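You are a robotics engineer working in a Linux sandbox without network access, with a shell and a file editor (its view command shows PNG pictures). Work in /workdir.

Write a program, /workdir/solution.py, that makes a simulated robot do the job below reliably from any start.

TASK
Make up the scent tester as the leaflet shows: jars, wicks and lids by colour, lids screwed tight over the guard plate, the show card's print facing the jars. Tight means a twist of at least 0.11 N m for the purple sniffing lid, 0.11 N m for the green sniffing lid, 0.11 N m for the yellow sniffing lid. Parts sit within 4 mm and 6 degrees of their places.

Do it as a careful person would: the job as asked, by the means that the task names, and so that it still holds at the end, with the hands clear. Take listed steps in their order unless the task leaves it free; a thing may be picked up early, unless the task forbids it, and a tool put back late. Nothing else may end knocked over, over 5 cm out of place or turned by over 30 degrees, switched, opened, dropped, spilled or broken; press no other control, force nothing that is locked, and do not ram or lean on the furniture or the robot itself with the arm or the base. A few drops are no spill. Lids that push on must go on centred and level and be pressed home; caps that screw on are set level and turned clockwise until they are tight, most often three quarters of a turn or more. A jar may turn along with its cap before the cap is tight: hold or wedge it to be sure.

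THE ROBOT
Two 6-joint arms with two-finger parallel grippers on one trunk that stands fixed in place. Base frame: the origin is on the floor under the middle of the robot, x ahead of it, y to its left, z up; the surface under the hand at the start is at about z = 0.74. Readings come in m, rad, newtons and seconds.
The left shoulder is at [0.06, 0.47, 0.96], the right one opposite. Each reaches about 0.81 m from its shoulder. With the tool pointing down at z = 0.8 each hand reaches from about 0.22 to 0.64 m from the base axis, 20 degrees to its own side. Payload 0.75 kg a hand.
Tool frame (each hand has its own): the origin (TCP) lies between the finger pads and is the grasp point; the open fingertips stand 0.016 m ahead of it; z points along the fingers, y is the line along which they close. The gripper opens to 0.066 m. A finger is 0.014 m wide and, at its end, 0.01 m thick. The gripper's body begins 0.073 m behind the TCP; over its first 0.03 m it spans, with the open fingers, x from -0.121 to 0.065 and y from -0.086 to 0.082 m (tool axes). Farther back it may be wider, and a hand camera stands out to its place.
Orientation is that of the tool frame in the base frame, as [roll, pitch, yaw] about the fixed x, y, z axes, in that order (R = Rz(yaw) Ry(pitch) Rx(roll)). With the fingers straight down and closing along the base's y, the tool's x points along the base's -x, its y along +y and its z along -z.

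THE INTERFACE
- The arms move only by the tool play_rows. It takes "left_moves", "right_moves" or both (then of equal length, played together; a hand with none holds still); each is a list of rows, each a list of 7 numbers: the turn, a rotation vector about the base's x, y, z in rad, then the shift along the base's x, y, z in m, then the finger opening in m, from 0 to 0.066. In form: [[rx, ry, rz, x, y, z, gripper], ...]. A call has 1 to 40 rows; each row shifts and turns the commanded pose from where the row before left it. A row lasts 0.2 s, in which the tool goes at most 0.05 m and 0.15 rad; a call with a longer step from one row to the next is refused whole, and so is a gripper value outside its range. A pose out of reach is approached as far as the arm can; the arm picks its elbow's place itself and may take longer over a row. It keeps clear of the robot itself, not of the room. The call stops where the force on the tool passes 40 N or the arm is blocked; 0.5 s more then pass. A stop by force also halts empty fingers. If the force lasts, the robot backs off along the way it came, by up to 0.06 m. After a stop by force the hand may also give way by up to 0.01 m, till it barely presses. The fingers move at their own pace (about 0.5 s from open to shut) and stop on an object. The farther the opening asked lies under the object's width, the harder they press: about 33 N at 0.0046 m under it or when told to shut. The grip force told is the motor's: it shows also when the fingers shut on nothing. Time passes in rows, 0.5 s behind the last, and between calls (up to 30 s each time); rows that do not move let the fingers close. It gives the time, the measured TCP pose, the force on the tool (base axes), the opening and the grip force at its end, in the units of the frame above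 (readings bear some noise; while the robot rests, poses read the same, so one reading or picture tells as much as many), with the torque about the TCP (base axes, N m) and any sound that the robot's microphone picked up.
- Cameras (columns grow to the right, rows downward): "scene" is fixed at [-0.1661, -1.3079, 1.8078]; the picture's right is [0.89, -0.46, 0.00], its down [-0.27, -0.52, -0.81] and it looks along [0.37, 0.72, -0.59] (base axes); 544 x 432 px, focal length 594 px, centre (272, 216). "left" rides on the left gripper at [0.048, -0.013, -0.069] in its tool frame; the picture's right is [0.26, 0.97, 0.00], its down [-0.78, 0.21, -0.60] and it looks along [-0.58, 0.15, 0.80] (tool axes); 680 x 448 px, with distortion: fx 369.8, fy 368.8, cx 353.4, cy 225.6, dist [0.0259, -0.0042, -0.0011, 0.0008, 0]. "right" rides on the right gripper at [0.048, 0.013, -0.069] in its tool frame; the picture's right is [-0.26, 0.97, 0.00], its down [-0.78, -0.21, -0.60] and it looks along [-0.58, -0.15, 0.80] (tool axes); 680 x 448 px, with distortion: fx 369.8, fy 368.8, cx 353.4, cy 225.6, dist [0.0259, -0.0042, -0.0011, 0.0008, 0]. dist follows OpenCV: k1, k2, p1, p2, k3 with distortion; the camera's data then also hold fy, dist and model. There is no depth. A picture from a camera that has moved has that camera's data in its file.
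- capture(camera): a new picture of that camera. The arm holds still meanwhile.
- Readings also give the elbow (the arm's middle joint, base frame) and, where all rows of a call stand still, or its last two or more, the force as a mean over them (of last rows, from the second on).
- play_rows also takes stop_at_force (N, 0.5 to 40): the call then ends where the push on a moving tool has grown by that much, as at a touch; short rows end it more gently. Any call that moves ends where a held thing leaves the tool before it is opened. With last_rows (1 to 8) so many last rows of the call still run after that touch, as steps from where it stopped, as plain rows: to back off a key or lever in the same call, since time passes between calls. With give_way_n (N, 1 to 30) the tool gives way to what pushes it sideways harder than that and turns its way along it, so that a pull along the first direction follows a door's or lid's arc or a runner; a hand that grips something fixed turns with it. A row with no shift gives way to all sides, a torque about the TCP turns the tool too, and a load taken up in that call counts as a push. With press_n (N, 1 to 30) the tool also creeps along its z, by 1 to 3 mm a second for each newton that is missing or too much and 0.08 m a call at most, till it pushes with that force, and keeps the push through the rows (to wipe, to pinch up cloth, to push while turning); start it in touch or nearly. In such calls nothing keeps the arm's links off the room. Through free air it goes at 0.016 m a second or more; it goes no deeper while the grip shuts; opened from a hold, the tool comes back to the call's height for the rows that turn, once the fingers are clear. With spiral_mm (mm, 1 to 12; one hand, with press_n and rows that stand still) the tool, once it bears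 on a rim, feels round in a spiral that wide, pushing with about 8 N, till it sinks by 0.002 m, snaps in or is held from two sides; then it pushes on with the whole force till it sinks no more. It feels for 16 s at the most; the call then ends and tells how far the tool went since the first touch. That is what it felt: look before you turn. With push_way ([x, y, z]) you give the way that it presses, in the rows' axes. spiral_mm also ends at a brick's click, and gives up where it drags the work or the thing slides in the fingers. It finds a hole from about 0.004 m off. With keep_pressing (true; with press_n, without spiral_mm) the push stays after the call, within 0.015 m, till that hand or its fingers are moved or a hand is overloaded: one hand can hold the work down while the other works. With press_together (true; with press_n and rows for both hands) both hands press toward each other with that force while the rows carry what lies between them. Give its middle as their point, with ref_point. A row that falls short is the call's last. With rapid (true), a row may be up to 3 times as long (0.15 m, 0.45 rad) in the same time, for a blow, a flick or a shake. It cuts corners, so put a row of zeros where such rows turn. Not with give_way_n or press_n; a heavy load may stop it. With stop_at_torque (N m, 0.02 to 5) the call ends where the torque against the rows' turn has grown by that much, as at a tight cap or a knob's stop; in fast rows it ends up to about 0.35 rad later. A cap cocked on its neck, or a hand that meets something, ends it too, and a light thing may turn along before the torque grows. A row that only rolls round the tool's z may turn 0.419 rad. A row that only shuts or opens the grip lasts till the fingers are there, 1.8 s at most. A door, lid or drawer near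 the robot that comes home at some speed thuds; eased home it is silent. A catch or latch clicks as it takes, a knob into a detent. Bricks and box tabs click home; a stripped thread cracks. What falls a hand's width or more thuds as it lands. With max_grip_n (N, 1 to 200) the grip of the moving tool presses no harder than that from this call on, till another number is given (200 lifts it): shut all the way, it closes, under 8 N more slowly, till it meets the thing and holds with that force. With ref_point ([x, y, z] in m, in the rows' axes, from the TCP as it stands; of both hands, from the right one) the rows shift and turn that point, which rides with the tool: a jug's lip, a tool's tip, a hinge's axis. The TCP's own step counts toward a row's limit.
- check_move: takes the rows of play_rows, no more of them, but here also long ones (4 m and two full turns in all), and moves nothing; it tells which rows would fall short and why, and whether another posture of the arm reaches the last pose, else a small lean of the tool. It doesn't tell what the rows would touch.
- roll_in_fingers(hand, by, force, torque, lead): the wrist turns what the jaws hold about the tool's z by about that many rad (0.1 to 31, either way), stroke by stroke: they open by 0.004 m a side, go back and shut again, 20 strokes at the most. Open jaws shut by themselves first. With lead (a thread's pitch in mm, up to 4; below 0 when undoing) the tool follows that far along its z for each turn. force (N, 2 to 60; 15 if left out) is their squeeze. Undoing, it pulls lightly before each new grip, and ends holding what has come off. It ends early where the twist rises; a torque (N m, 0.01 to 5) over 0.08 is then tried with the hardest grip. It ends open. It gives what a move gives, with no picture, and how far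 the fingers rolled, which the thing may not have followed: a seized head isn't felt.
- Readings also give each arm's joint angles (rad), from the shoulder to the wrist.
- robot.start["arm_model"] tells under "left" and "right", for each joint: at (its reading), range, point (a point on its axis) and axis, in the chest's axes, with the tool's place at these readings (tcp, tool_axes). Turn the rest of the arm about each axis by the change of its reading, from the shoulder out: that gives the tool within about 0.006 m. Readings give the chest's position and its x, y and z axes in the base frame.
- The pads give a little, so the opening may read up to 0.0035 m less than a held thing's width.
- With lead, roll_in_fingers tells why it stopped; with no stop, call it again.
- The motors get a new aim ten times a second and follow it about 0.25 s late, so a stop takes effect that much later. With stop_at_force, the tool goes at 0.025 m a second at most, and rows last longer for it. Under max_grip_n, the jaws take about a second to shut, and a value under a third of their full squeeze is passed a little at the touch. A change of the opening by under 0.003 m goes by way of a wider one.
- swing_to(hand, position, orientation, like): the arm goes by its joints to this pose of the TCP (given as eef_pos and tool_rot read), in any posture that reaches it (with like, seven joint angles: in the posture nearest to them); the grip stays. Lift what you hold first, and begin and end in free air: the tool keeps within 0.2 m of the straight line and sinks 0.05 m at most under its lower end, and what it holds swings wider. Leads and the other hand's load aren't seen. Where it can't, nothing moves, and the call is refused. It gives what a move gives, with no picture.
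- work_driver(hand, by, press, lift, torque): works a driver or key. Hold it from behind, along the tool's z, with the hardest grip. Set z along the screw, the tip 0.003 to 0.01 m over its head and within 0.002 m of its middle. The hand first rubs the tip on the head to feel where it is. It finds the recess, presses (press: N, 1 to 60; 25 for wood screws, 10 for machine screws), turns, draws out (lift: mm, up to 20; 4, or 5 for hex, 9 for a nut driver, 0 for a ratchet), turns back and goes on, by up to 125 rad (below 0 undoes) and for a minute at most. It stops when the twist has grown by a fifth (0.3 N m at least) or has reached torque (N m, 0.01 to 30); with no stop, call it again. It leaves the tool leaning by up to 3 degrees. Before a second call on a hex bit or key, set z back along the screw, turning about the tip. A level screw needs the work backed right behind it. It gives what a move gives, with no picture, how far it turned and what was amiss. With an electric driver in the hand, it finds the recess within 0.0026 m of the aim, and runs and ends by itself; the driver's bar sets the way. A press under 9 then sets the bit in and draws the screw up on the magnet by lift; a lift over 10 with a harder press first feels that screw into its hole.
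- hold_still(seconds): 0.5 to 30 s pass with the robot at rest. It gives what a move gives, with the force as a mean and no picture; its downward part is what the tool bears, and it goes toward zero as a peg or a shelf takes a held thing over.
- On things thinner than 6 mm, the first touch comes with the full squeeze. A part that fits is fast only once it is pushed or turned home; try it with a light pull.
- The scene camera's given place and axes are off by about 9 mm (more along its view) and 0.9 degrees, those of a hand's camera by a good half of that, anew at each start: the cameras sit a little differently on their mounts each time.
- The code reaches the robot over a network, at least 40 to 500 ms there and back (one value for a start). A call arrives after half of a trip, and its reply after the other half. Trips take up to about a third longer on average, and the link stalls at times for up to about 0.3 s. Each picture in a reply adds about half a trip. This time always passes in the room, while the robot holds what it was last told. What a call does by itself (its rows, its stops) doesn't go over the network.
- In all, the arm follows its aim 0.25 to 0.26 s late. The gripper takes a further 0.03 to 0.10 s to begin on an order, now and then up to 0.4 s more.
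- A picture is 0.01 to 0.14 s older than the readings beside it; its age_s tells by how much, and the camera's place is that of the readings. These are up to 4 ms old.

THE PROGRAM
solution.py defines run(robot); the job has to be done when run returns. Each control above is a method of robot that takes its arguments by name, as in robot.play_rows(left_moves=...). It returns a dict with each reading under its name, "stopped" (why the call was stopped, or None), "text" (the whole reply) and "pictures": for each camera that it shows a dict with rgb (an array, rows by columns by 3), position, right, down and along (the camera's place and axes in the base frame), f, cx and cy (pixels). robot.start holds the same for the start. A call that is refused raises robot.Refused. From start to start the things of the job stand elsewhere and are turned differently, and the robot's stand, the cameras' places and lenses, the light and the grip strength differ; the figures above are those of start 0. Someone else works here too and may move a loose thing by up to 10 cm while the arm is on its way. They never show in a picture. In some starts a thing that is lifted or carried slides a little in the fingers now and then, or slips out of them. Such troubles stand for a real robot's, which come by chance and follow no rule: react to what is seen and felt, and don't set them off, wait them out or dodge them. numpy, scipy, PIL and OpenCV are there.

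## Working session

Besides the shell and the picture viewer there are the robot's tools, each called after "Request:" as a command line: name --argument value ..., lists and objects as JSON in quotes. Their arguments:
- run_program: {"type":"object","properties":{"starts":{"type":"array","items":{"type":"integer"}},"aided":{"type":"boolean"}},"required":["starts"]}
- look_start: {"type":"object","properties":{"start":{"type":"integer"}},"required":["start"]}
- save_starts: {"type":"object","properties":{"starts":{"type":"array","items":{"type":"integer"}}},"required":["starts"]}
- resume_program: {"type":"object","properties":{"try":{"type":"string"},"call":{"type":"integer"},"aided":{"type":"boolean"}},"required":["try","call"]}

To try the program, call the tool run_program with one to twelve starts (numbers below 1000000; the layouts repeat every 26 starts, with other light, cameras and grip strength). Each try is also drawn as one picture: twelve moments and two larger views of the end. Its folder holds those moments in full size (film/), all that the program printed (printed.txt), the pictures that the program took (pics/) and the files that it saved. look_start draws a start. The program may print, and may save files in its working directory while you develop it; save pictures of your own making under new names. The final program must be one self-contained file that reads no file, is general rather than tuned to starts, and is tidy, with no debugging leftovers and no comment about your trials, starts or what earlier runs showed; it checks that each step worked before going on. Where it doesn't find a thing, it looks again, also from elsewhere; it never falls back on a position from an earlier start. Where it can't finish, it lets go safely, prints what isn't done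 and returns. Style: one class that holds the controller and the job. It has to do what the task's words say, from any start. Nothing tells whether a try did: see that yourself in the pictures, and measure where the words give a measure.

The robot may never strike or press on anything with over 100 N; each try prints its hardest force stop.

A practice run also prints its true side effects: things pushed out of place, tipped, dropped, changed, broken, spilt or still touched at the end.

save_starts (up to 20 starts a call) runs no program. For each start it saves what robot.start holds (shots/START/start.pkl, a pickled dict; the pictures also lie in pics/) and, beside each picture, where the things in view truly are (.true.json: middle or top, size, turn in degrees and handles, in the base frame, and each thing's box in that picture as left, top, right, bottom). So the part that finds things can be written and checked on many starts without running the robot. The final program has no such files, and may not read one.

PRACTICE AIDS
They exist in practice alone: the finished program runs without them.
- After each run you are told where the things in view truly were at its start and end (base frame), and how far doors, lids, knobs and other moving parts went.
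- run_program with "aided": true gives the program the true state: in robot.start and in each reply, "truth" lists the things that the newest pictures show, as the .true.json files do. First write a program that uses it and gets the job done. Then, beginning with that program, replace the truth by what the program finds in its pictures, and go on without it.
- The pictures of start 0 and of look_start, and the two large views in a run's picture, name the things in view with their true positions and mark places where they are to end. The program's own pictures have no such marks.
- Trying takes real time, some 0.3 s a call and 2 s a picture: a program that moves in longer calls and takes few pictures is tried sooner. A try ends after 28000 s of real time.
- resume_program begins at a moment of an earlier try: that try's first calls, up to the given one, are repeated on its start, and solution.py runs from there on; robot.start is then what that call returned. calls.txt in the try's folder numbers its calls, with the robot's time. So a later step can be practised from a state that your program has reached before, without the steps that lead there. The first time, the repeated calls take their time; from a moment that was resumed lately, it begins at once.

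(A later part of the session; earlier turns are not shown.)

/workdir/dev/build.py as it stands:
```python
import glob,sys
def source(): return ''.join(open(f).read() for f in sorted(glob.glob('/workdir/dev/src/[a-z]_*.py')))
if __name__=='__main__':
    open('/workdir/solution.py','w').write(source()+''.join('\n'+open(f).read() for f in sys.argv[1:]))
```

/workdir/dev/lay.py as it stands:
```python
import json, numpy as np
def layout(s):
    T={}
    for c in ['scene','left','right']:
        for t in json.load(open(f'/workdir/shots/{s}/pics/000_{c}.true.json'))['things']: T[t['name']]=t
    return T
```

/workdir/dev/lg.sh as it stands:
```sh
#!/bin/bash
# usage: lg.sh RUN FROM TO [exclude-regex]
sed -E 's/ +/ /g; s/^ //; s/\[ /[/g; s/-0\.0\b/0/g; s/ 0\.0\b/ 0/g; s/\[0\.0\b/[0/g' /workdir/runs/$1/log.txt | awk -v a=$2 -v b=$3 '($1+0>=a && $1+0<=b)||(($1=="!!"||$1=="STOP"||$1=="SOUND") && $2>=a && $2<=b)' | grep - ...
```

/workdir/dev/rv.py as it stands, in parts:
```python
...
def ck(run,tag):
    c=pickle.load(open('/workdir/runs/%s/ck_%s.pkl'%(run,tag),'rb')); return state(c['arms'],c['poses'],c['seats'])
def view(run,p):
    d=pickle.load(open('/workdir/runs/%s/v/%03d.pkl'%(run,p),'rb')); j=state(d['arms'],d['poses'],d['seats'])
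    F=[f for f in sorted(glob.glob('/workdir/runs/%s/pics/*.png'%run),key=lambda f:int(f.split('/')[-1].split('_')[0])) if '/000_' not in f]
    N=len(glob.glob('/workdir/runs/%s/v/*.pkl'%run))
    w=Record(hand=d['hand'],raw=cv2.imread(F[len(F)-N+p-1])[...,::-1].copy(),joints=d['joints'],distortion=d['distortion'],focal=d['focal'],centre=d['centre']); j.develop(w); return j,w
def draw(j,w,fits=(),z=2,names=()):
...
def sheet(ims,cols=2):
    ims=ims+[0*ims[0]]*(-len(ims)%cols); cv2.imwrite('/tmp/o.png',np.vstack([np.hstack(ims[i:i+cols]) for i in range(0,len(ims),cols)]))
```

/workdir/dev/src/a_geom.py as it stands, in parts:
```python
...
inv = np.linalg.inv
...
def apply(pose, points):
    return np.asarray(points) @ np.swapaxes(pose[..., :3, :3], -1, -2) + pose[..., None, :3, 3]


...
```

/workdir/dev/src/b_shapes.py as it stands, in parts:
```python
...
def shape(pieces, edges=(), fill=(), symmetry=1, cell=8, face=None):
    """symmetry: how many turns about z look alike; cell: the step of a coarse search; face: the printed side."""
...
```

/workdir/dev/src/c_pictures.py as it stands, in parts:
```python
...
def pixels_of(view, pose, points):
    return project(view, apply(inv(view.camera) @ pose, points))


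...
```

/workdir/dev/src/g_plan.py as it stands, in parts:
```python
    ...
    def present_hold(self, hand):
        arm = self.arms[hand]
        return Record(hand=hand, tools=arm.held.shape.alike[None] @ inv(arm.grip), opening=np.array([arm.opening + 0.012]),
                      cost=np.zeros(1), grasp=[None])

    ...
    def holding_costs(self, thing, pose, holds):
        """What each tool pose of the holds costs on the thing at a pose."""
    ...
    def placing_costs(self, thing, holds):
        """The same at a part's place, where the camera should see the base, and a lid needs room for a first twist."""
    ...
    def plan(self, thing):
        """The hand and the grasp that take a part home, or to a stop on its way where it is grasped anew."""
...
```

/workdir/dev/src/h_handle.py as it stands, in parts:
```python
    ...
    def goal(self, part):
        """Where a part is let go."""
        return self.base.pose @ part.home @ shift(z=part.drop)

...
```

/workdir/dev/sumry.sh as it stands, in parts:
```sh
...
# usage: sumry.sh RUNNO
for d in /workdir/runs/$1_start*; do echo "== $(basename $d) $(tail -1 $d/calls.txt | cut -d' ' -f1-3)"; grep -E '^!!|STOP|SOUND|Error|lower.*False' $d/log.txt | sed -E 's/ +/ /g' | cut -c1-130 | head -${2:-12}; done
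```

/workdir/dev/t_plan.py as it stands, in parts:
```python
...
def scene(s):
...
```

```bash
cd /workdir/dev; cat > /tmp/t1.py <<'EOF'
import sys; sys.path.insert(0,'/workdir/dev')
from rv import *
j,w=view('019_start5',28); th=j.parts[0]; h=w.hand
H=j.present_hold(h); print(j.holding_costs(th,j.goal(th),H), j.placing_costs(th,H))
x,y,z=apply(inv(w.camera)@j.base.pose,j.base.shape.edges.point[::8]).T
print(len(x),((abs(x)<.85*z)&(y>-.58*z)&(y<-.28*z)).sum())
im=draw(j,w,z=1,names=['base'])
for u in pixels_of(w,j.base.pose,j.base.shape.edges.point[::8]): cv2.circle(im,tuple(int(a) for a in u),3,(255,0,255),1)
sheet([im],1)
k=ck('019_start5',sorted(glob.glob('/workdir/runs/019_start5/ck_*'))[1].split('ck_')[1][:-4])
print(sorted(glob.glob('/workdir/runs/019_start5/ck_*'))[:3])
p=k.plan(k.parts[0]); print(p)
EOF
python3 /tmp/t1.py
```

```text
[[   inf    inf   1.72    inf]] [[   inf    inf   6.12    inf]]
190 4
['/workdir/runs/019_start5/ck_0036.pkl', '/workdir/runs/019_start5/ck_0054.pkl', '/workdir/runs/019_start5/ck_0063.pkl']
namespace(cost=np.float64(10.154348079439115), hand='left', grasp=np.int64(334), stop=array([[  1.00,   0.00,   0.00,   0.35],
       [  0.00,   1.00,   0.00,   0.03],
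       [  0.00,   0.00,   1.00,   0.74],
       [  0.00,   0.00,   0.00,   1.00]]), taker=None)
```

View /tmp/o.png

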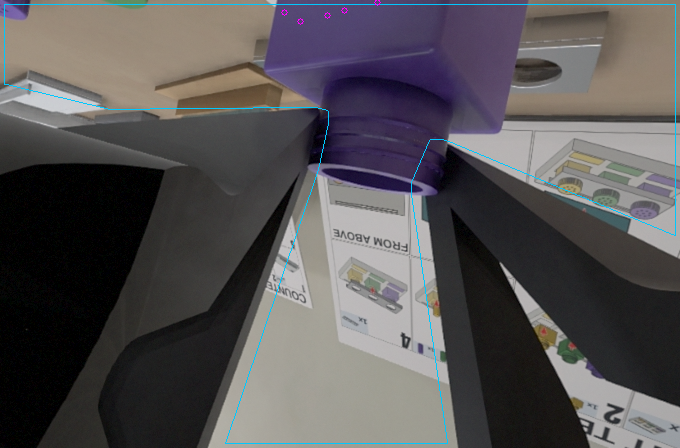

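Request:
run_program --starts '[2,4,5,0]' --aided true

```text
start 2: the program ran to its end; ended at 1041 s after 549 calls; force stops 0; side effects: none; picture: runs/020_start2/film.png
truly, at the start (base frame, m): tester base middle [0.457, 0.034, 0.754], turned -83.0 degrees; purple scent jar middle [0.517, 0.242, 0.77], turned -95.0 degrees; purple scent wick middle [0.419, 0.359, 0.762], turned 108.0 degrees; green scent jar middle [0.398, 0.303, 0.77], turned -12.0 degrees; green scent wick middle [0.595, 0.307, 0.762], turned 28.0 degrees; yellow scent jar middle [0.481, 0.183, 0.77], turned -177.0 degrees; yellow scent wick middle [0.46, 0.356, 0.762], turned -68.0 degrees; guard plate middle [0.656, 0.058, 0.747], turned 95.0 degrees; teal show card middle [0.632, -0.231, 0.801], turned -111.0 degrees; purple sniffing lid middle [0.418, -0.292, 0.748], turned 6.0 degrees; green sniffing lid middle [0.46, -0.178, 0.748], turned 73.0 degrees; yellow sniffing lid middle [0.376, -0.168, 0.748], turned 112.0 degrees; small left-foot grey bear slipper middle [0.387, 0.511, 0.773], turned -88.0 degrees; purple size ticket middle [0.541, 0.505, 0.767], turned -90.0 degrees; grey size ticket middle [0.577, 0.505, 0.767], turned -90.0 degrees; pink size ticket middle [0.613, 0.505, 0.767], turned -90.0 degrees
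truly, at the end (base frame, m): tester base middle [0.457, 0.034, 0.754], turned -84.0 degrees; purple scent jar middle [0.439, 0.098, 0.782], turned -84.0 degrees; green scent jar middle [0.446, 0.033, 0.782], turned -84.0 degrees; guard plate middle [0.445, 0.032, 0.792], turned 96.0 degrees; teal show card middle [0.515, 0.041, 0.807], turned -84.0 degrees; purple sniffing lid middle [0.439, 0.098, 0.809], turned 124.0 degrees; green sniffing lid middle [0.446, 0.033, 0.809], turned 98.0 degrees; yellow sniffing lid middle [0.454, -0.033, 0.809], turned 143.0 degrees; small left-foot grey bear slipper middle [0.387, 0.511, 0.773], turned -88.0 degrees; deep shelf board middle [0.396, -0.588, 0.753], turned -90.0 degrees; purple size ticket middle [0.541, 0.505, 0.767], turned -90.0 degrees; shallow shelf board middle [0.531, -0.588, 0.753], turned -90.0 degrees; grey size ticket middle [0.577, 0.505, 0.767], turned -90.0 degrees
Hitch: the purple jar won't go into its place.
Hitch: the green lid isn't where it was.
The scent tester is made up.
549 calls 119 pics cpu 63

start 4: the program ran to its end; ended at 1241 s after 648 calls; force stops 0; side effects: none; picture: runs/020_start4/film.png
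truly, at the start (base frame, m): tester base middle [0.448, -0.035, 0.754], turned 85.0 degrees; purple scent jar middle [0.659, 0.216, 0.77], turned 54.0 degrees; purple scent wick middle [0.591, 0.175, 0.762], turned -137.0 degrees; green scent jar middle [0.373, 0.125, 0.77], turned 0.0 degrees; green scent wick middle [0.501, 0.243, 0.762], turned 113.0 degrees; yellow scent jar middle [0.666, 0.12, 0.77], turned -14.0 degrees; yellow scent wick middle [0.336, 0.189, 0.762], turned -122.0 degrees; guard plate middle [0.59, -0.008, 0.747], turned -86.0 degrees; teal show card middle [0.659, -0.226, 0.801], turned -89.0 degrees; purple sniffing lid middle [0.368, -0.308, 0.748], turned 87.0 degrees; green sniffing lid middle [0.367, -0.196, 0.748], turned 128.0 degrees; yellow sniffing lid middle [0.525, -0.238, 0.748], turned -63.0 degrees; small left-foot grey bear slipper middle [0.387, 0.461, 0.773], turned -88.0 degrees; card holder middle [0.66, -0.226, 0.752], turned -89.0 degrees; purple size ticket middle [0.541, 0.455, 0.767], turned -90.0 degrees; ticket holder middle [0.595, 0.455, 0.75], turned -90.0 degrees
truly, at the end (base frame, m): tester base middle [0.449, -0.035, 0.754], turned 85.0 degrees; purple scent jar middle [0.454, -0.102, 0.782], turned -5.0 degrees; guard plate middle [0.459, -0.037, 0.792], turned -94.0 degrees; teal show card middle [0.391, -0.031, 0.807], turned 85.0 degrees; purple sniffing lid middle [0.454, -0.102, 0.809], turned 40.0 degrees; green sniffing lid middle [0.459, -0.036, 0.809], turned 149.0 degrees; yellow sniffing lid middle [0.464, 0.03, 0.809], turned 24.0 degrees; small left-foot grey bear slipper middle [0.387, 0.461, 0.773], turned -88.0 degrees; small right-foot purple rabbit slipper middle [0.387, 0.558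, 0.768], turned 85.0 degrees; deep shelf board middle [0.396, -0.638, 0.753], turned -90.0 degrees; purple size ticket middle [0.541, 0.455, 0.767], turned -90.0 degrees; grey size ticket middle [0.577, 0.455, 0.767], turned -90.0 degrees; ticket holder middle [0.595, 0.455, 0.75], turned -90.0 degrees; pink size ticket middle [0.613, 0.455, 0.767], turned -90.0 degrees; shallow shelf board middle [0.531, -0.638, 0.753], turned -90.0 degrees
Hitch: the green wick won't go into its place.
Hitch: the purple lid doesn't sit right.
Hitch: the purple lid doesn't sit right.
The scent tester is made up.
648 calls 128 pics cpu 64

start 5: the program ran to its end; ended at 1136 s after 564 calls; force stops 0; side effects: scent jar purple on the floor; picture: runs/020_start5/film.png
truly, at the start (base frame, m): tester base middle [0.501, -0.092, 0.754], turned 178.0 degrees; purple scent jar middle [0.673, 0.085, 0.77], turned 76.0 degrees; purple scent wick middle [0.576, 0.174, 0.762], turned 62.0 degrees; green scent jar middle [0.452, 0.105, 0.77], turned -156.0 degrees; green scent wick middle [0.673, 0.159, 0.762], turned 64.0 degrees; yellow scent jar middle [0.546, 0.081, 0.77], turned -143.0 degrees; yellow scent wick middle [0.48, 0.167, 0.762], turned 37.0 degrees; guard plate middle [0.679, -0.161, 0.747], turned -102.0 degrees; teal show card middle [0.687, -0.373, 0.801], turned -88.0 degrees; purple sniffing lid middle [0.526, -0.365, 0.748], turned -124.0 degrees; green sniffing lid middle [0.553, -0.254, 0.748], turned -75.0 degrees; yellow sniffing lid middle [0.469, -0.291, 0.748], turned 78.0 degrees; small left-foot grey bear slipper middle [0.487, 0.361, 0.773], turned -88.0 degrees; card holder middle [0.688, -0.373, 0.752], turned -88.0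 degrees; small right-foot purple rabbit slipper middle [0.488, 0.458, 0.768], turned 85.0 degrees
truly, at the end (base frame, m): tester base middle [0.501, -0.092, 0.754], turned 178.0 degrees; purple scent wick middle [0.576, 0.174, 0.762], turned 62.0 degrees; green scent jar middle [0.452, 0.105, 0.77], turned -156.0 degrees; green scent wick middle [0.673, 0.159, 0.762], turned 64.0 degrees; yellow scent jar middle [0.546, 0.081, 0.77], turned -143.0 degrees; yellow scent wick middle [0.48, 0.167, 0.762], turned 37.0 degrees; guard plate middle [0.679, -0.161, 0.747], turned -102.0 degrees; teal show card middle [0.687, -0.373, 0.801], turned -88.0 degrees; purple sniffing lid middle [0.526, -0.365, 0.748], turned -124.0 degrees; green sniffing lid middle [0.553, -0.254, 0.748], turned -75.0 degrees; yellow sniffing lid middle [0.469, -0.291, 0.748], turned 78.0 degrees; small right-foot purple rabbit slipper middle [0.488, 0.458, 0.768], turned 85.0 degrees; small left-foot grey bear slipper middle [0.487, 0.361, 0.773], turned -88.0 degrees
Hitch: the purple jar isn't where it was.
Hitch: the purple jar is nowhere to be seen.
Hitch: the purple jar is nowhere to be seen.
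Hitch: the purple jar is nowhere to be seen.
Hitch: the purple jar is nowhere to be seen.
Hitch: the purple jar is nowhere to be seen.
Hitch: the purple jar is nowhere to be seen.
Hitch: the purple jar is nowhere to be seen.
Hitch: the purple jar is nowhere to be seen.
Hitch: the purple jar is nowhere to be seen.
Not done: purple jar, green jar, yellow jar, purple wick, green wick, yellow wick, plate, purple lid, green lid, yellow lid, card.
564 calls 245 pics cpu 156

start 0: the program ran to its end; ended at 196 s after 70 calls; force stops 0; side effects: none; picture: runs/020_start0/film.png
truly, at the start (base frame, m): tester base middle [0.45, -0.097, 0.754], turned -103.0 degrees; purple scent jar middle [0.62, 0.035, 0.77], turned 151.0 degrees; purple scent wick middle [0.658, 0.201, 0.762], turned -153.0 degrees; green scent jar middle [0.417, 0.098, 0.77], turned 68.0 degrees; green scent wick middle [0.693, 0.093, 0.762], turned -21.0 degrees; yellow scent jar middle [0.499, 0.128, 0.77], turned 97.0 degrees; yellow scent wick middle [0.486, 0.188, 0.762], turned 163.0 degrees; guard plate middle [0.623, -0.122, 0.747], turned -72.0 degrees; teal show card middle [0.625, -0.375, 0.801], turned -106.0 degrees; purple sniffing lid middle [0.481, -0.365, 0.748], turned 87.0 degrees; green sniffing lid middle [0.472, -0.256, 0.748], turned 76.0 degrees; yellow sniffing lid middle [0.366, -0.322, 0.748], turned 116.0 degrees; small left-foot grey bear slipper middle [0.387, 0.361, 0.773], turned -88.0 degrees; purple size ticket middle [0.541, 0.355, 0.767], turned -90.0 degrees; grey size ticket middle [0.577, 0.355, 0.767], turned -90.0 degrees; small right-foot purple rabbit slipper middle [0.387, 0.458, 0.768], turned 85.0 degrees
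truly, at the end (base frame, m): tester base middle [0.45, -0.097, 0.754], turned -103.0 degrees; purple scent jar middle [0.67, 0.025, 0.771], turned 151.0 degrees; purple scent wick middle [0.658, 0.201, 0.762], turned -153.0 degrees; green scent jar middle [0.417, 0.098, 0.77], turned 68.0 degrees; green scent wick middle [0.693, 0.093, 0.762], turned -21.0 degrees; guard plate middle [0.623, -0.122, 0.747], turned -72.0 degrees; teal show card middle [0.625, -0.375, 0.801], turned -106.0 degrees; purple sniffing lid middle [0.481, -0.365, 0.748], turned 87.0 degrees; green sniffing lid middle [0.472, -0.256, 0.748], turned 76.0 degrees; yellow sniffing lid middle [0.366, -0.322, 0.748], turned 116.0 degrees; small right-foot purple rabbit slipper middle [0.387, 0.458, 0.768], turned 85.0 degrees; small left-foot grey bear slipper middle [0.387, 0.361, 0.773], turned -88.0 degrees; purple size ticket middle [0.541, 0.355, 0.767], turned -90.0 degrees; long carton tray middle [0.387, 0.7, 0.753], turned -90.0 degrees; grey size ticket middle [0.577, 0.355, 0.767], turned -90.0 degrees; deep shelf board middle [0.397, -0.738, 0.753], turned -90.0 degrees
Hitch: the purple jar isn't where it was.
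Hitch: no way was found to take the purple jar to its place.
Hitch: no way was found to take the purple jar to its place.
Hitch: no way was found to take the purple jar to its place.
Hitch: no way was found to take the purple jar to its place.
Hitch: no way was found to take the purple jar to its place.
Hitch: no way was found to take the purple jar to its place.
Hitch: no way was found to take the purple jar to its place.
Hitch: no way was found to take the purple jar to its place.
Hitch: no way was found to take the purple jar to its place.
Not done: purple jar, green jar, yellow jar, purple wick, green wick, yellow wick, plate, purple lid, green lid, yellow lid, card.
70 calls 25 pics cpu 32
```

```bash
cd /workdir/dev; ./lg.sh 020_start5 50 100 | head -60; echo; ./lg.sh 020_start0 50 70; for s in 2 4; do grep -h ' stir ' ../runs/020_start$s/log.txt | sed -E 's/ +/ /g' | cut -d' ' -f2,6- | cut -c1-220; done
```

```text
51 p22 travel right r[0.1 0 0] t[1.5 0.3 0.9] q[0.54 0.36 1.32 -0.01 1.29 -0.33]
53 p23 travel right r[0.2 -0.3 -0.2] t[0 0.8 1.2] q[0.63 0.48 1.14 -0.18 1.44 1.07]
54 p24 locate card True [683.81 -378.23 745.00] -87 up 1.0
54 p24 locate leaflet True [786.22 -120.38 743.02] -99 up 1.0
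54 p24 locate purple jar True [671.05 79.91 739.62] -15 up 1.0
54 p24 locate green jar True [450.16 102.48 739.88] 23 up 1.0
54 p24 locate yellow jar True [544.39 77.61 739.86] 37 up 1.0
54 p24 locate purple lid True [520.15 -368.55 740.03] 32 up 1.0
54 p24 locate green lid True [548.49 -257.90 739.78] 7 up 1.0
54 p24 locate yellow lid True [463.68 -293.75 740.07] -5 up 1.0
54 p24 locate purple wick True [575.71 170.49 739.96] 7 up 1.0
54 p24 locate green wick True [672.85 154.46 739.97] 11 up 1.0
54 p24 locate yellow wick True [478.98 163.51 739.89] 12 up 1.0
54 p24 locate plate True [675.59 -165.63 738.92] 77 up 1.0
54 p24 advance CK purple jar done False cpu 33
54 p24 plan ======== purple jar left cost 10.2 table tilt 45 w 29 sq True
55 p24 travel right r[-0.3 -0.2 0] t[-0.8 -2.2 -0.3] q[0.29 -0.52 2.20 -0.04 1.44 0.23]
56 p24 travel left r[-0.5 -0.2 -0.1] t[1.3 -2.5 3.1] q[0.59 0.93 1.00 -0.17 0.45 0.18]
57 p25 sight purple jar share 0.98 met 80 n1 r[0 -0.1 0.7] t[1.1 -0.4 0.5]
58 p25 slide r[0 -0.2 -0.1] t[0.7 -1.8 2.6] Fz 2
59 p25 settle r[0.4 0.2 -0.3] t[-0.1 -1.1 0.1]
60 p26 sight purple jar share 0.97 met 89 n1 r[0 -0.1 -0.1] t[0.3 0.2 0.1]
61 p26 slide r[0 -0.1 0.3] t[-0.3 1.5 1.5] Fz 2
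62 p26 settle r[-0.1 -0.2 0] t[-0.3 -0.2 0.7]
63 p26 fingers 0 -> 27.4 25.1N
64 p26 slide r[0.2 0.1 0.2] t[1.1 0.2 -0.8] Fz -5
65 p27 measure_held purple jar share 0.94 met 65 n1 r[0.4 -0.2 -0.2] t[-0.7 -0.1 -1.1]
65 p27 advance CK purple jar done False cpu 35
65 p27 plan ======== purple jar left cost 4.8 table held
66 p27 travel left r[0.1 0.5 -0.1] t[-2.6 -1.2 -1.2] q[0.74 0.60 1.70 1.06 0.77 -1.87]
67 p28 measure_held purple jar share 0.97 met 67 n1 r[0.1 -0.1 0] t[0.1 0 0.1]
68 p28 settle r[0.1 0.3 -0.3] t[-1.5 0.4 -0.9]
69 p28 slide r[-0.2 0.2 -0.1] t[0.5 -0.2 1.2] Fz 3
SOUND 71 thud, thud']
71 p28 fingers 43.4 -> 43.2 0.1N
73 p28 fingers 66.0 -> 65.9 0.1N
74 p29 locate purple jar False 
!! 74 the purple jar isn't where it was
76 p29 fingers 66.0 -> 65.9 0.0N
78 p29 fingers 66.0 -> 65.9 0.0N
78 p29 recover ok
79 p29 travel left r[0.1 0 -0.2] t[1.6 -0.1 -0.2] q[1.04 0.29 1.37 -0.09 1.40 0.48]
81 p30 travel left r[0.2 0.3 0.1] t[-0.8 1.5 -2.2] q[0.73 0.12 1.52 0.01 1.59 0.66]
83 p31 travel left r[-0.1 0.2 0.2] t[1.1 -0.5 1.3] q[0.65 0.46 1.14 -0.03 1.40 -0.12]
85 p32 travel left r[-0.1 -0.3 0.1] t[1.3 0.4 0.7] q[0.77 0.68 0.77 -0.19 1.66 1.28]
87 p33 travel left r[0.1 0.3 0] t[-1.2 0.7 -2.4] q[0.28 -0.53 2.19 -0.05 1.49 0.31]
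88 p33 travel right r[0.2 0.1 0.2] t[-0.5 -0.4 1.4] q[0.93 0.14 1.62 -0.08 1.26 0.28]
90 p34 travel right r[-0.3 0.1 0.2] t[0 1.4 -1.7] q[0.55 0.02 1.69 -0.00 1.49 0.38]
92 p35 travel right r[0.1 0 0] t[-0.7 1.7 1.4] q[0.53 0.37 1.31 -0.01 1.29 -0.34]
94 p36 travel right r[0.2 -0.1 -0.1] t[0.5 0.2 -0.3] q[0.63 0.48 1.14 -0.18 1.44 1.08]
95 p37 locate purple jar False 
96 p37 travel right r[0.1 0 -0.2] t[0.4 0.6 -1.3] q[0.29 -0.53 2.20 -0.05 1.45 0.22]
97 p37 travel left r[-0.1 -0.4 -0.1] t[0.6 0 1.7] q[1.14 0.46 1.11 -0.12 1.52 0.93]
99 p38 travel left r[0 0.4 0] t[0.2 0.6 -0.2] q[0.94 0.08 1.58 0.04 1.53 1.21]

51 p22 travel right r[0.4 -0.3 0] t[-2.1 -0.1 1.9] q[0.53 0.33 1.32 -0.00 1.37 -0.34]
53 p23 travel right r[0 -0.3 0] t[0 -0.5 0.8] q[0.64 0.47 1.10 -0.17 1.53 1.08]
54 p24 locate card True [629.27 -375.13 744.93] -105 up 1.0
54 p24 locate leaflet True [727.36 -162.44 743.05] -91 up 1.0
54 p24 locate purple jar True [622.52 35.81 740.08] 61 up 1.0
54 p24 locate green jar True [419.71 99.01 739.91] -22 up 1.0
54 p24 locate yellow jar True [500.69 129.34 740.20] 7 up 1.0
54 p24 locate purple lid True [482.94 -363.38 740.00] -2 up 1.0
54 p24 locate green lid True [473.15 -255.28 740.07] -6 up 1.0
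54 p24 locate yellow lid True [367.35 -320.70 740.04] 19 up 1.0
54 p24 locate purple wick True [659.29 201.68 740.40] 8 up 1.0
54 p24 locate green wick True [694.55 93.98 740.46] -10 up 1.0
54 p24 locate yellow wick True [487.82 188.42 740.20] -1 up 1.0
54 p24 locate plate True [624.75 -120.41 739.23] 108 up 1.0
54 p24 advance CK purple jar done False cpu 31
54 p24 plan ======== purple jar left cost 4.0 direct tilt 38 w 40 sq True
55 p24 travel right r[-0.4 0.6 -0.4] t[-1.7 -1.5 -2.2] q[0.27 -0.54 2.19 -0.04 1.49 0.20]
56 p24 travel left r[0 -0.5 -0.2] t[0.8 -0.8 2.4] q[0.70 0.98 0.90 -0.22 0.64 0.31]
57 p25 locate purple jar True [701.60 14.69 759.94] 153 up 0
!! 57 the purple jar isn't where it was
59 p25 fingers 66.0 -> 65.9 0.1N
61 p25 fingers 66.0 -> 65.9 0.2N
61 p25 recover ok
!! 61 no way was found to take the purple jar to its place
63 p25 fingers 66.0 -> 65.9 0.0N
65 p25 fingers 66.0 -> 65.9 0.0N
65 p25 recover ok
!! 65 no way was found to take the purple jar to its place
67 p25 fingers 66.0 -> 65.9 0.1N
69 p25 fingers 66.0 -> 65.9 0.0N
69 p25 recover ok
!! 69 no way was found to take the purple jar to its place
69 p25 recover ok
!! 69 no way was found to take the purple jar to its place
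69 p25 recover ok
!! 69 no way was found to take the purple jar to its place
69 p25 recover ok
!! 69 no way was found to take the purple jar to its place
69 p25 recover ok
!! 69 no way was found to take the purple jar to its place
69 p25 recover ok
!! 69 no way was found to take the purple jar to its place
69 p25 recover ok
!! 69 no way was found to take the purple jar to its place
69 p25 recover ok
70 p25 travel left r[0.1 0.2 0.2] t[-1.7 1.4 -0.4] q[0.27 -0.53 2.20 -0.01 1.48 0.24]
68 purple jar True n=0 (2.0 -0.9 -2.4)
77 purple jar True n=0 (0.3 -0.0 -3.7)
96 green jar True n=0 (0.8 0.2 -3.6)
115 yellow jar True n=0 (0.2 -0.4 -5.2)
137 purple wick True n=0 (0.5 -0.9 -2.8)
158 green wick True n=1 (0.9 -0.2 -1.4) (1.1 -1.6 -5.4)
179 yellow wick True n=1 (1.2 -0.8 -0.5) (-0.8 -2.0 -4.1)
225 plate True n=0 (0.8 -0.2 -3.2)
255 purple lid True n=6 (1.7 1.7 1.1) (4.7 3.5 1.6) (-0.5 2.0 1.1) (4.4 4.8 1.4) (-0.1 1.7 0.6) (5.0 1.8 -2.1) (-1.0 -1.4 -4.4)
339 green lid True n=1 (1.2 0.4 1.4) (0.2 1.2 -4.6)
441 yellow lid True n=0 (-0.3 -0.2 -3.7)
541 card True n=1 (-0.2 1.7 -0.6) (-0.1 0.5 -6.9)
69 purple jar True n=0 (0.3 -0.4 -4.5)
88 green jar True n=0 (-0.4 0.5 -3.3)
111 yellow jar True n=0 (-0.7 -0.3 -2.5)
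136 purple wick True n=0 (-0.6 -0.5 -2.8)
165 green wick False n=8 (0.5 -0.5 -1.1) (0.8 -4.4 0.5) (-1.0 2.4 0.1) (-0.8 -4.6 2.2) (-0.5 1.6 2.2) (0.5 -6.8 4.8) (1.9 2.7 5.9) (1.7 -8.8 5.9) (1.5 4.0 3.4)
178 green wick True n=0 (0.1 -0.7 -3.1)
198 yellow wick True n=0 (0.1 0.4 -6.9)
243 plate True n=0 (-0.3 -0.8 -3.7)
279 purple lid True n=7 (1.3 1.3 1.6) (2.9 2.6 1.5) (1.6 2.3 1.5) (4.5 3.9 1.0) (-0.1 2.1 1.2) (2.7 2.6 0.7) (-0.7 2.3 0.0) (2.1 2.5 -3.9)
311 purple lid True n=2 (0.7 1.7 1.1) (1.5 2.0 -0.2) (-1.0 0.9 -4.5)
345 purple lid True n=7 (1.1 1.4 1.2) (3.2 2.2 1.1) (0.9 2.1 0.9) (4.8 3.6 0.7) (2.4 3.7 0.6) (4.3 3.7 0.2) (-0.3 1.7 -0.6) (2.7 2.2 -4.1)
427 green lid True n=1 (1.6 0.5 0.7) (0.5 0.5 -4.8)
524 yellow lid True n=0 (0.4 -0.2 -5.0)
640 card True n=0 (-0.2 1.2 -2.4)
```

View /workdir/runs/020_start5/film.png

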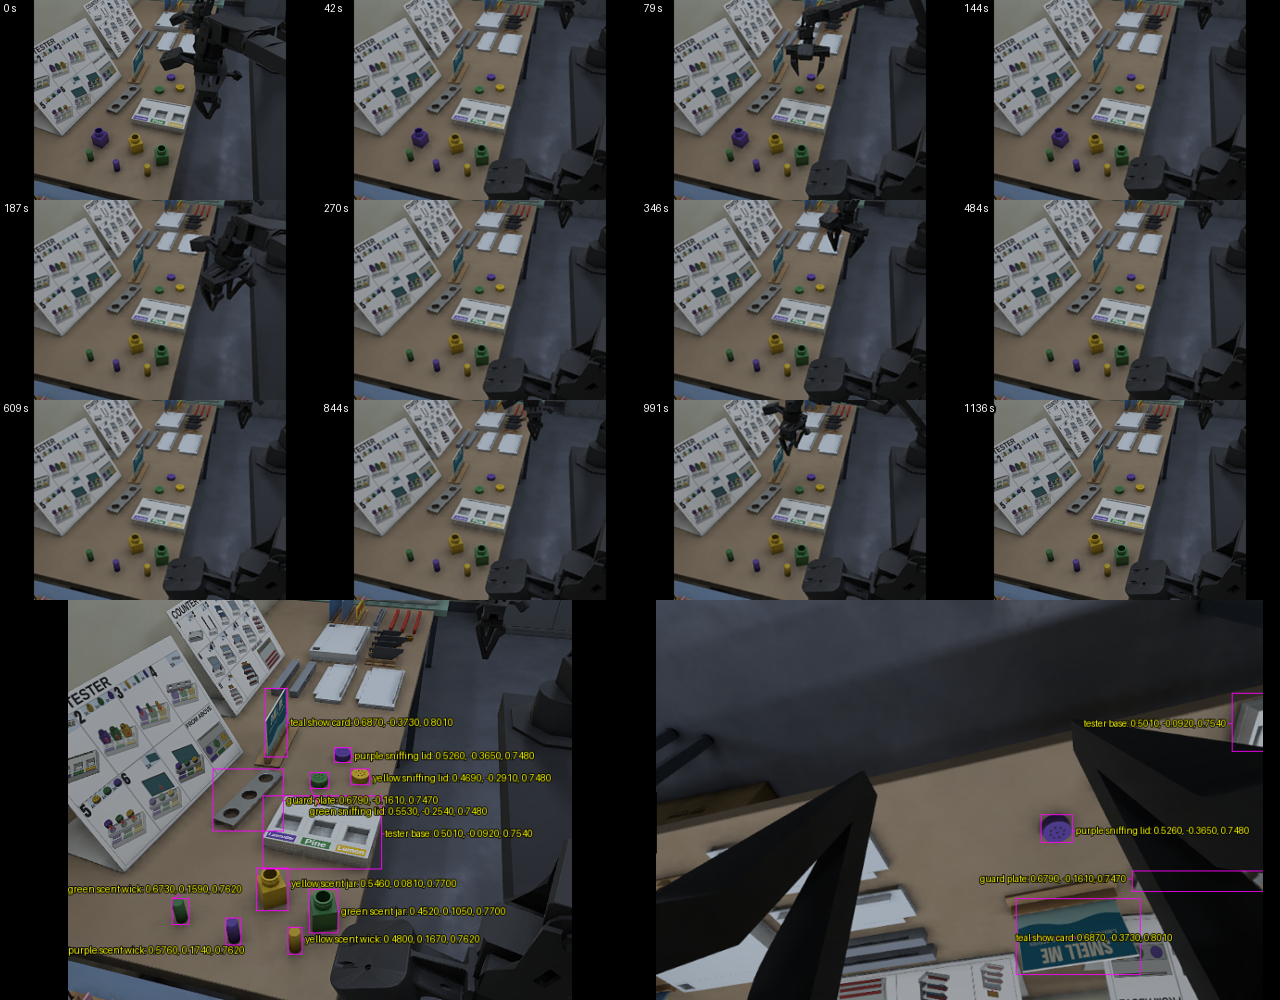

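```bash
cd /workdir/dev; cat > /tmp/t1.py <<'EOF'
import sys; sys.argv=['x']; sys.path.insert(0,'/workdir/dev')
from t_plan import *
for s in range(26):
    T=layout(s); j=scene(s)
    lo=min(apply(t.pose,t.shape.corners)[:,0].min() for t in [j.base]+j.parts)
    print(s,'minx %.3f'%lo,[(n[:12],t['centre'][:2],t['yaw']) for n,t in T.items() if 'bear' in n or 'deep shelf' in n][:1], 'base',T['tester base']['centre'][:2])
EOF
python3 /tmp/t1.py; cat > /tmp/t2.py <<'EOF'
import sys; sys.path.insert(0,'/workdir/dev')
from rv import *
j,w=view('020_start0',25); a=draw(j,w,z=1,names=['purple jar'])
ims=[a]
for p in (17,18,21):
    j,w=view('020_start5',p); im=draw(j,w,z=1); im[w.maps['table']>0]//=np.array([1,2,2],np.uint8); ims.append(im)
sheet(ims,2)
EOF
python3 /tmp/t2.py
```

```text
0 minx 0.347 [('small left-f', [0.387, 0.361], -88.0)] base [0.45, -0.097]
1 minx 0.318 [('small left-f', [0.387, 0.511], -88.0)] base [0.417, 0.062]
2 minx 0.357 [('small left-f', [0.387, 0.511], -88.0)] base [0.457, 0.034]
3 minx 0.319 [('small left-f', [0.387, 0.411], -88.0)] base [0.435, -0.055]
4 minx 0.327 [('small left-f', [0.387, 0.461], -88.0)] base [0.448, -0.035]
5 minx 0.400 [('small left-f', [0.487, 0.361], -88.0)] base [0.501, -0.092]
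6 minx 0.374 [('small left-f', [0.387, 0.411], -88.0)] base [0.471, -0.078]
7 minx 0.322 [('small left-f', [0.387, 0.461], -88.0)] base [0.438, -0.029]
8 minx 0.373 [('small left-f', [0.437, 0.411], -88.0)] base [0.465, -0.058]
9 minx 0.324 [] base [0.463, -0.105]
10 minx 0.300 [] base [0.403, -0.053]
11 minx 0.333 [('small left-f', [0.387, 0.411], -88.0)] base [0.447, -0.051]
12 minx 0.345 [('small left-f', [0.387, 0.461], -88.0)] base [0.48, -0.02]
13 minx 0.310 [('small left-f', [0.387, 0.461], -88.0)] base [0.467, -0.014]
14 minx 0.342 [('small left-f', [0.387, 0.361], -88.0)] base [0.481, -0.157]
15 minx 0.322 [('small left-f', [0.387, 0.511], -88.0)] base [0.389, 0.073]
16 minx 0.336 [('small left-f', [0.387, 0.411], -88.0)] base [0.451, -0.074]
17 minx 0.336 [('small left-f', [0.387, 0.461], -88.0)] base [0.454, -0.048]
18 minx 0.318 [('small left-f', [0.387, 0.411], -88.0)] base [0.481, -0.079]
19 minx 0.324 [('small left-f', [0.387, 0.411], -88.0)] base [0.403, -0.055]
20 minx 0.326 [('small left-f', [0.387, 0.361], -88.0)] base [0.471, -0.078]
21 minx 0.325 [('small left-f', [0.387, 0.461], -88.0)] base [0.479, 0.005]
22 minx 0.337 [('small left-f', [0.387, 0.361], -88.0)] base [0.449, -0.147]
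23 minx 0.365 [] base [0.437, -0.039]
24 minx 0.349 [('small left-f', [0.387, 0.361], -88.0)] base [0.489, -0.106]
25 minx 0.322 [('small left-f', [0.387, 0.361], -88.0)] base [0.444, -0.094]
```

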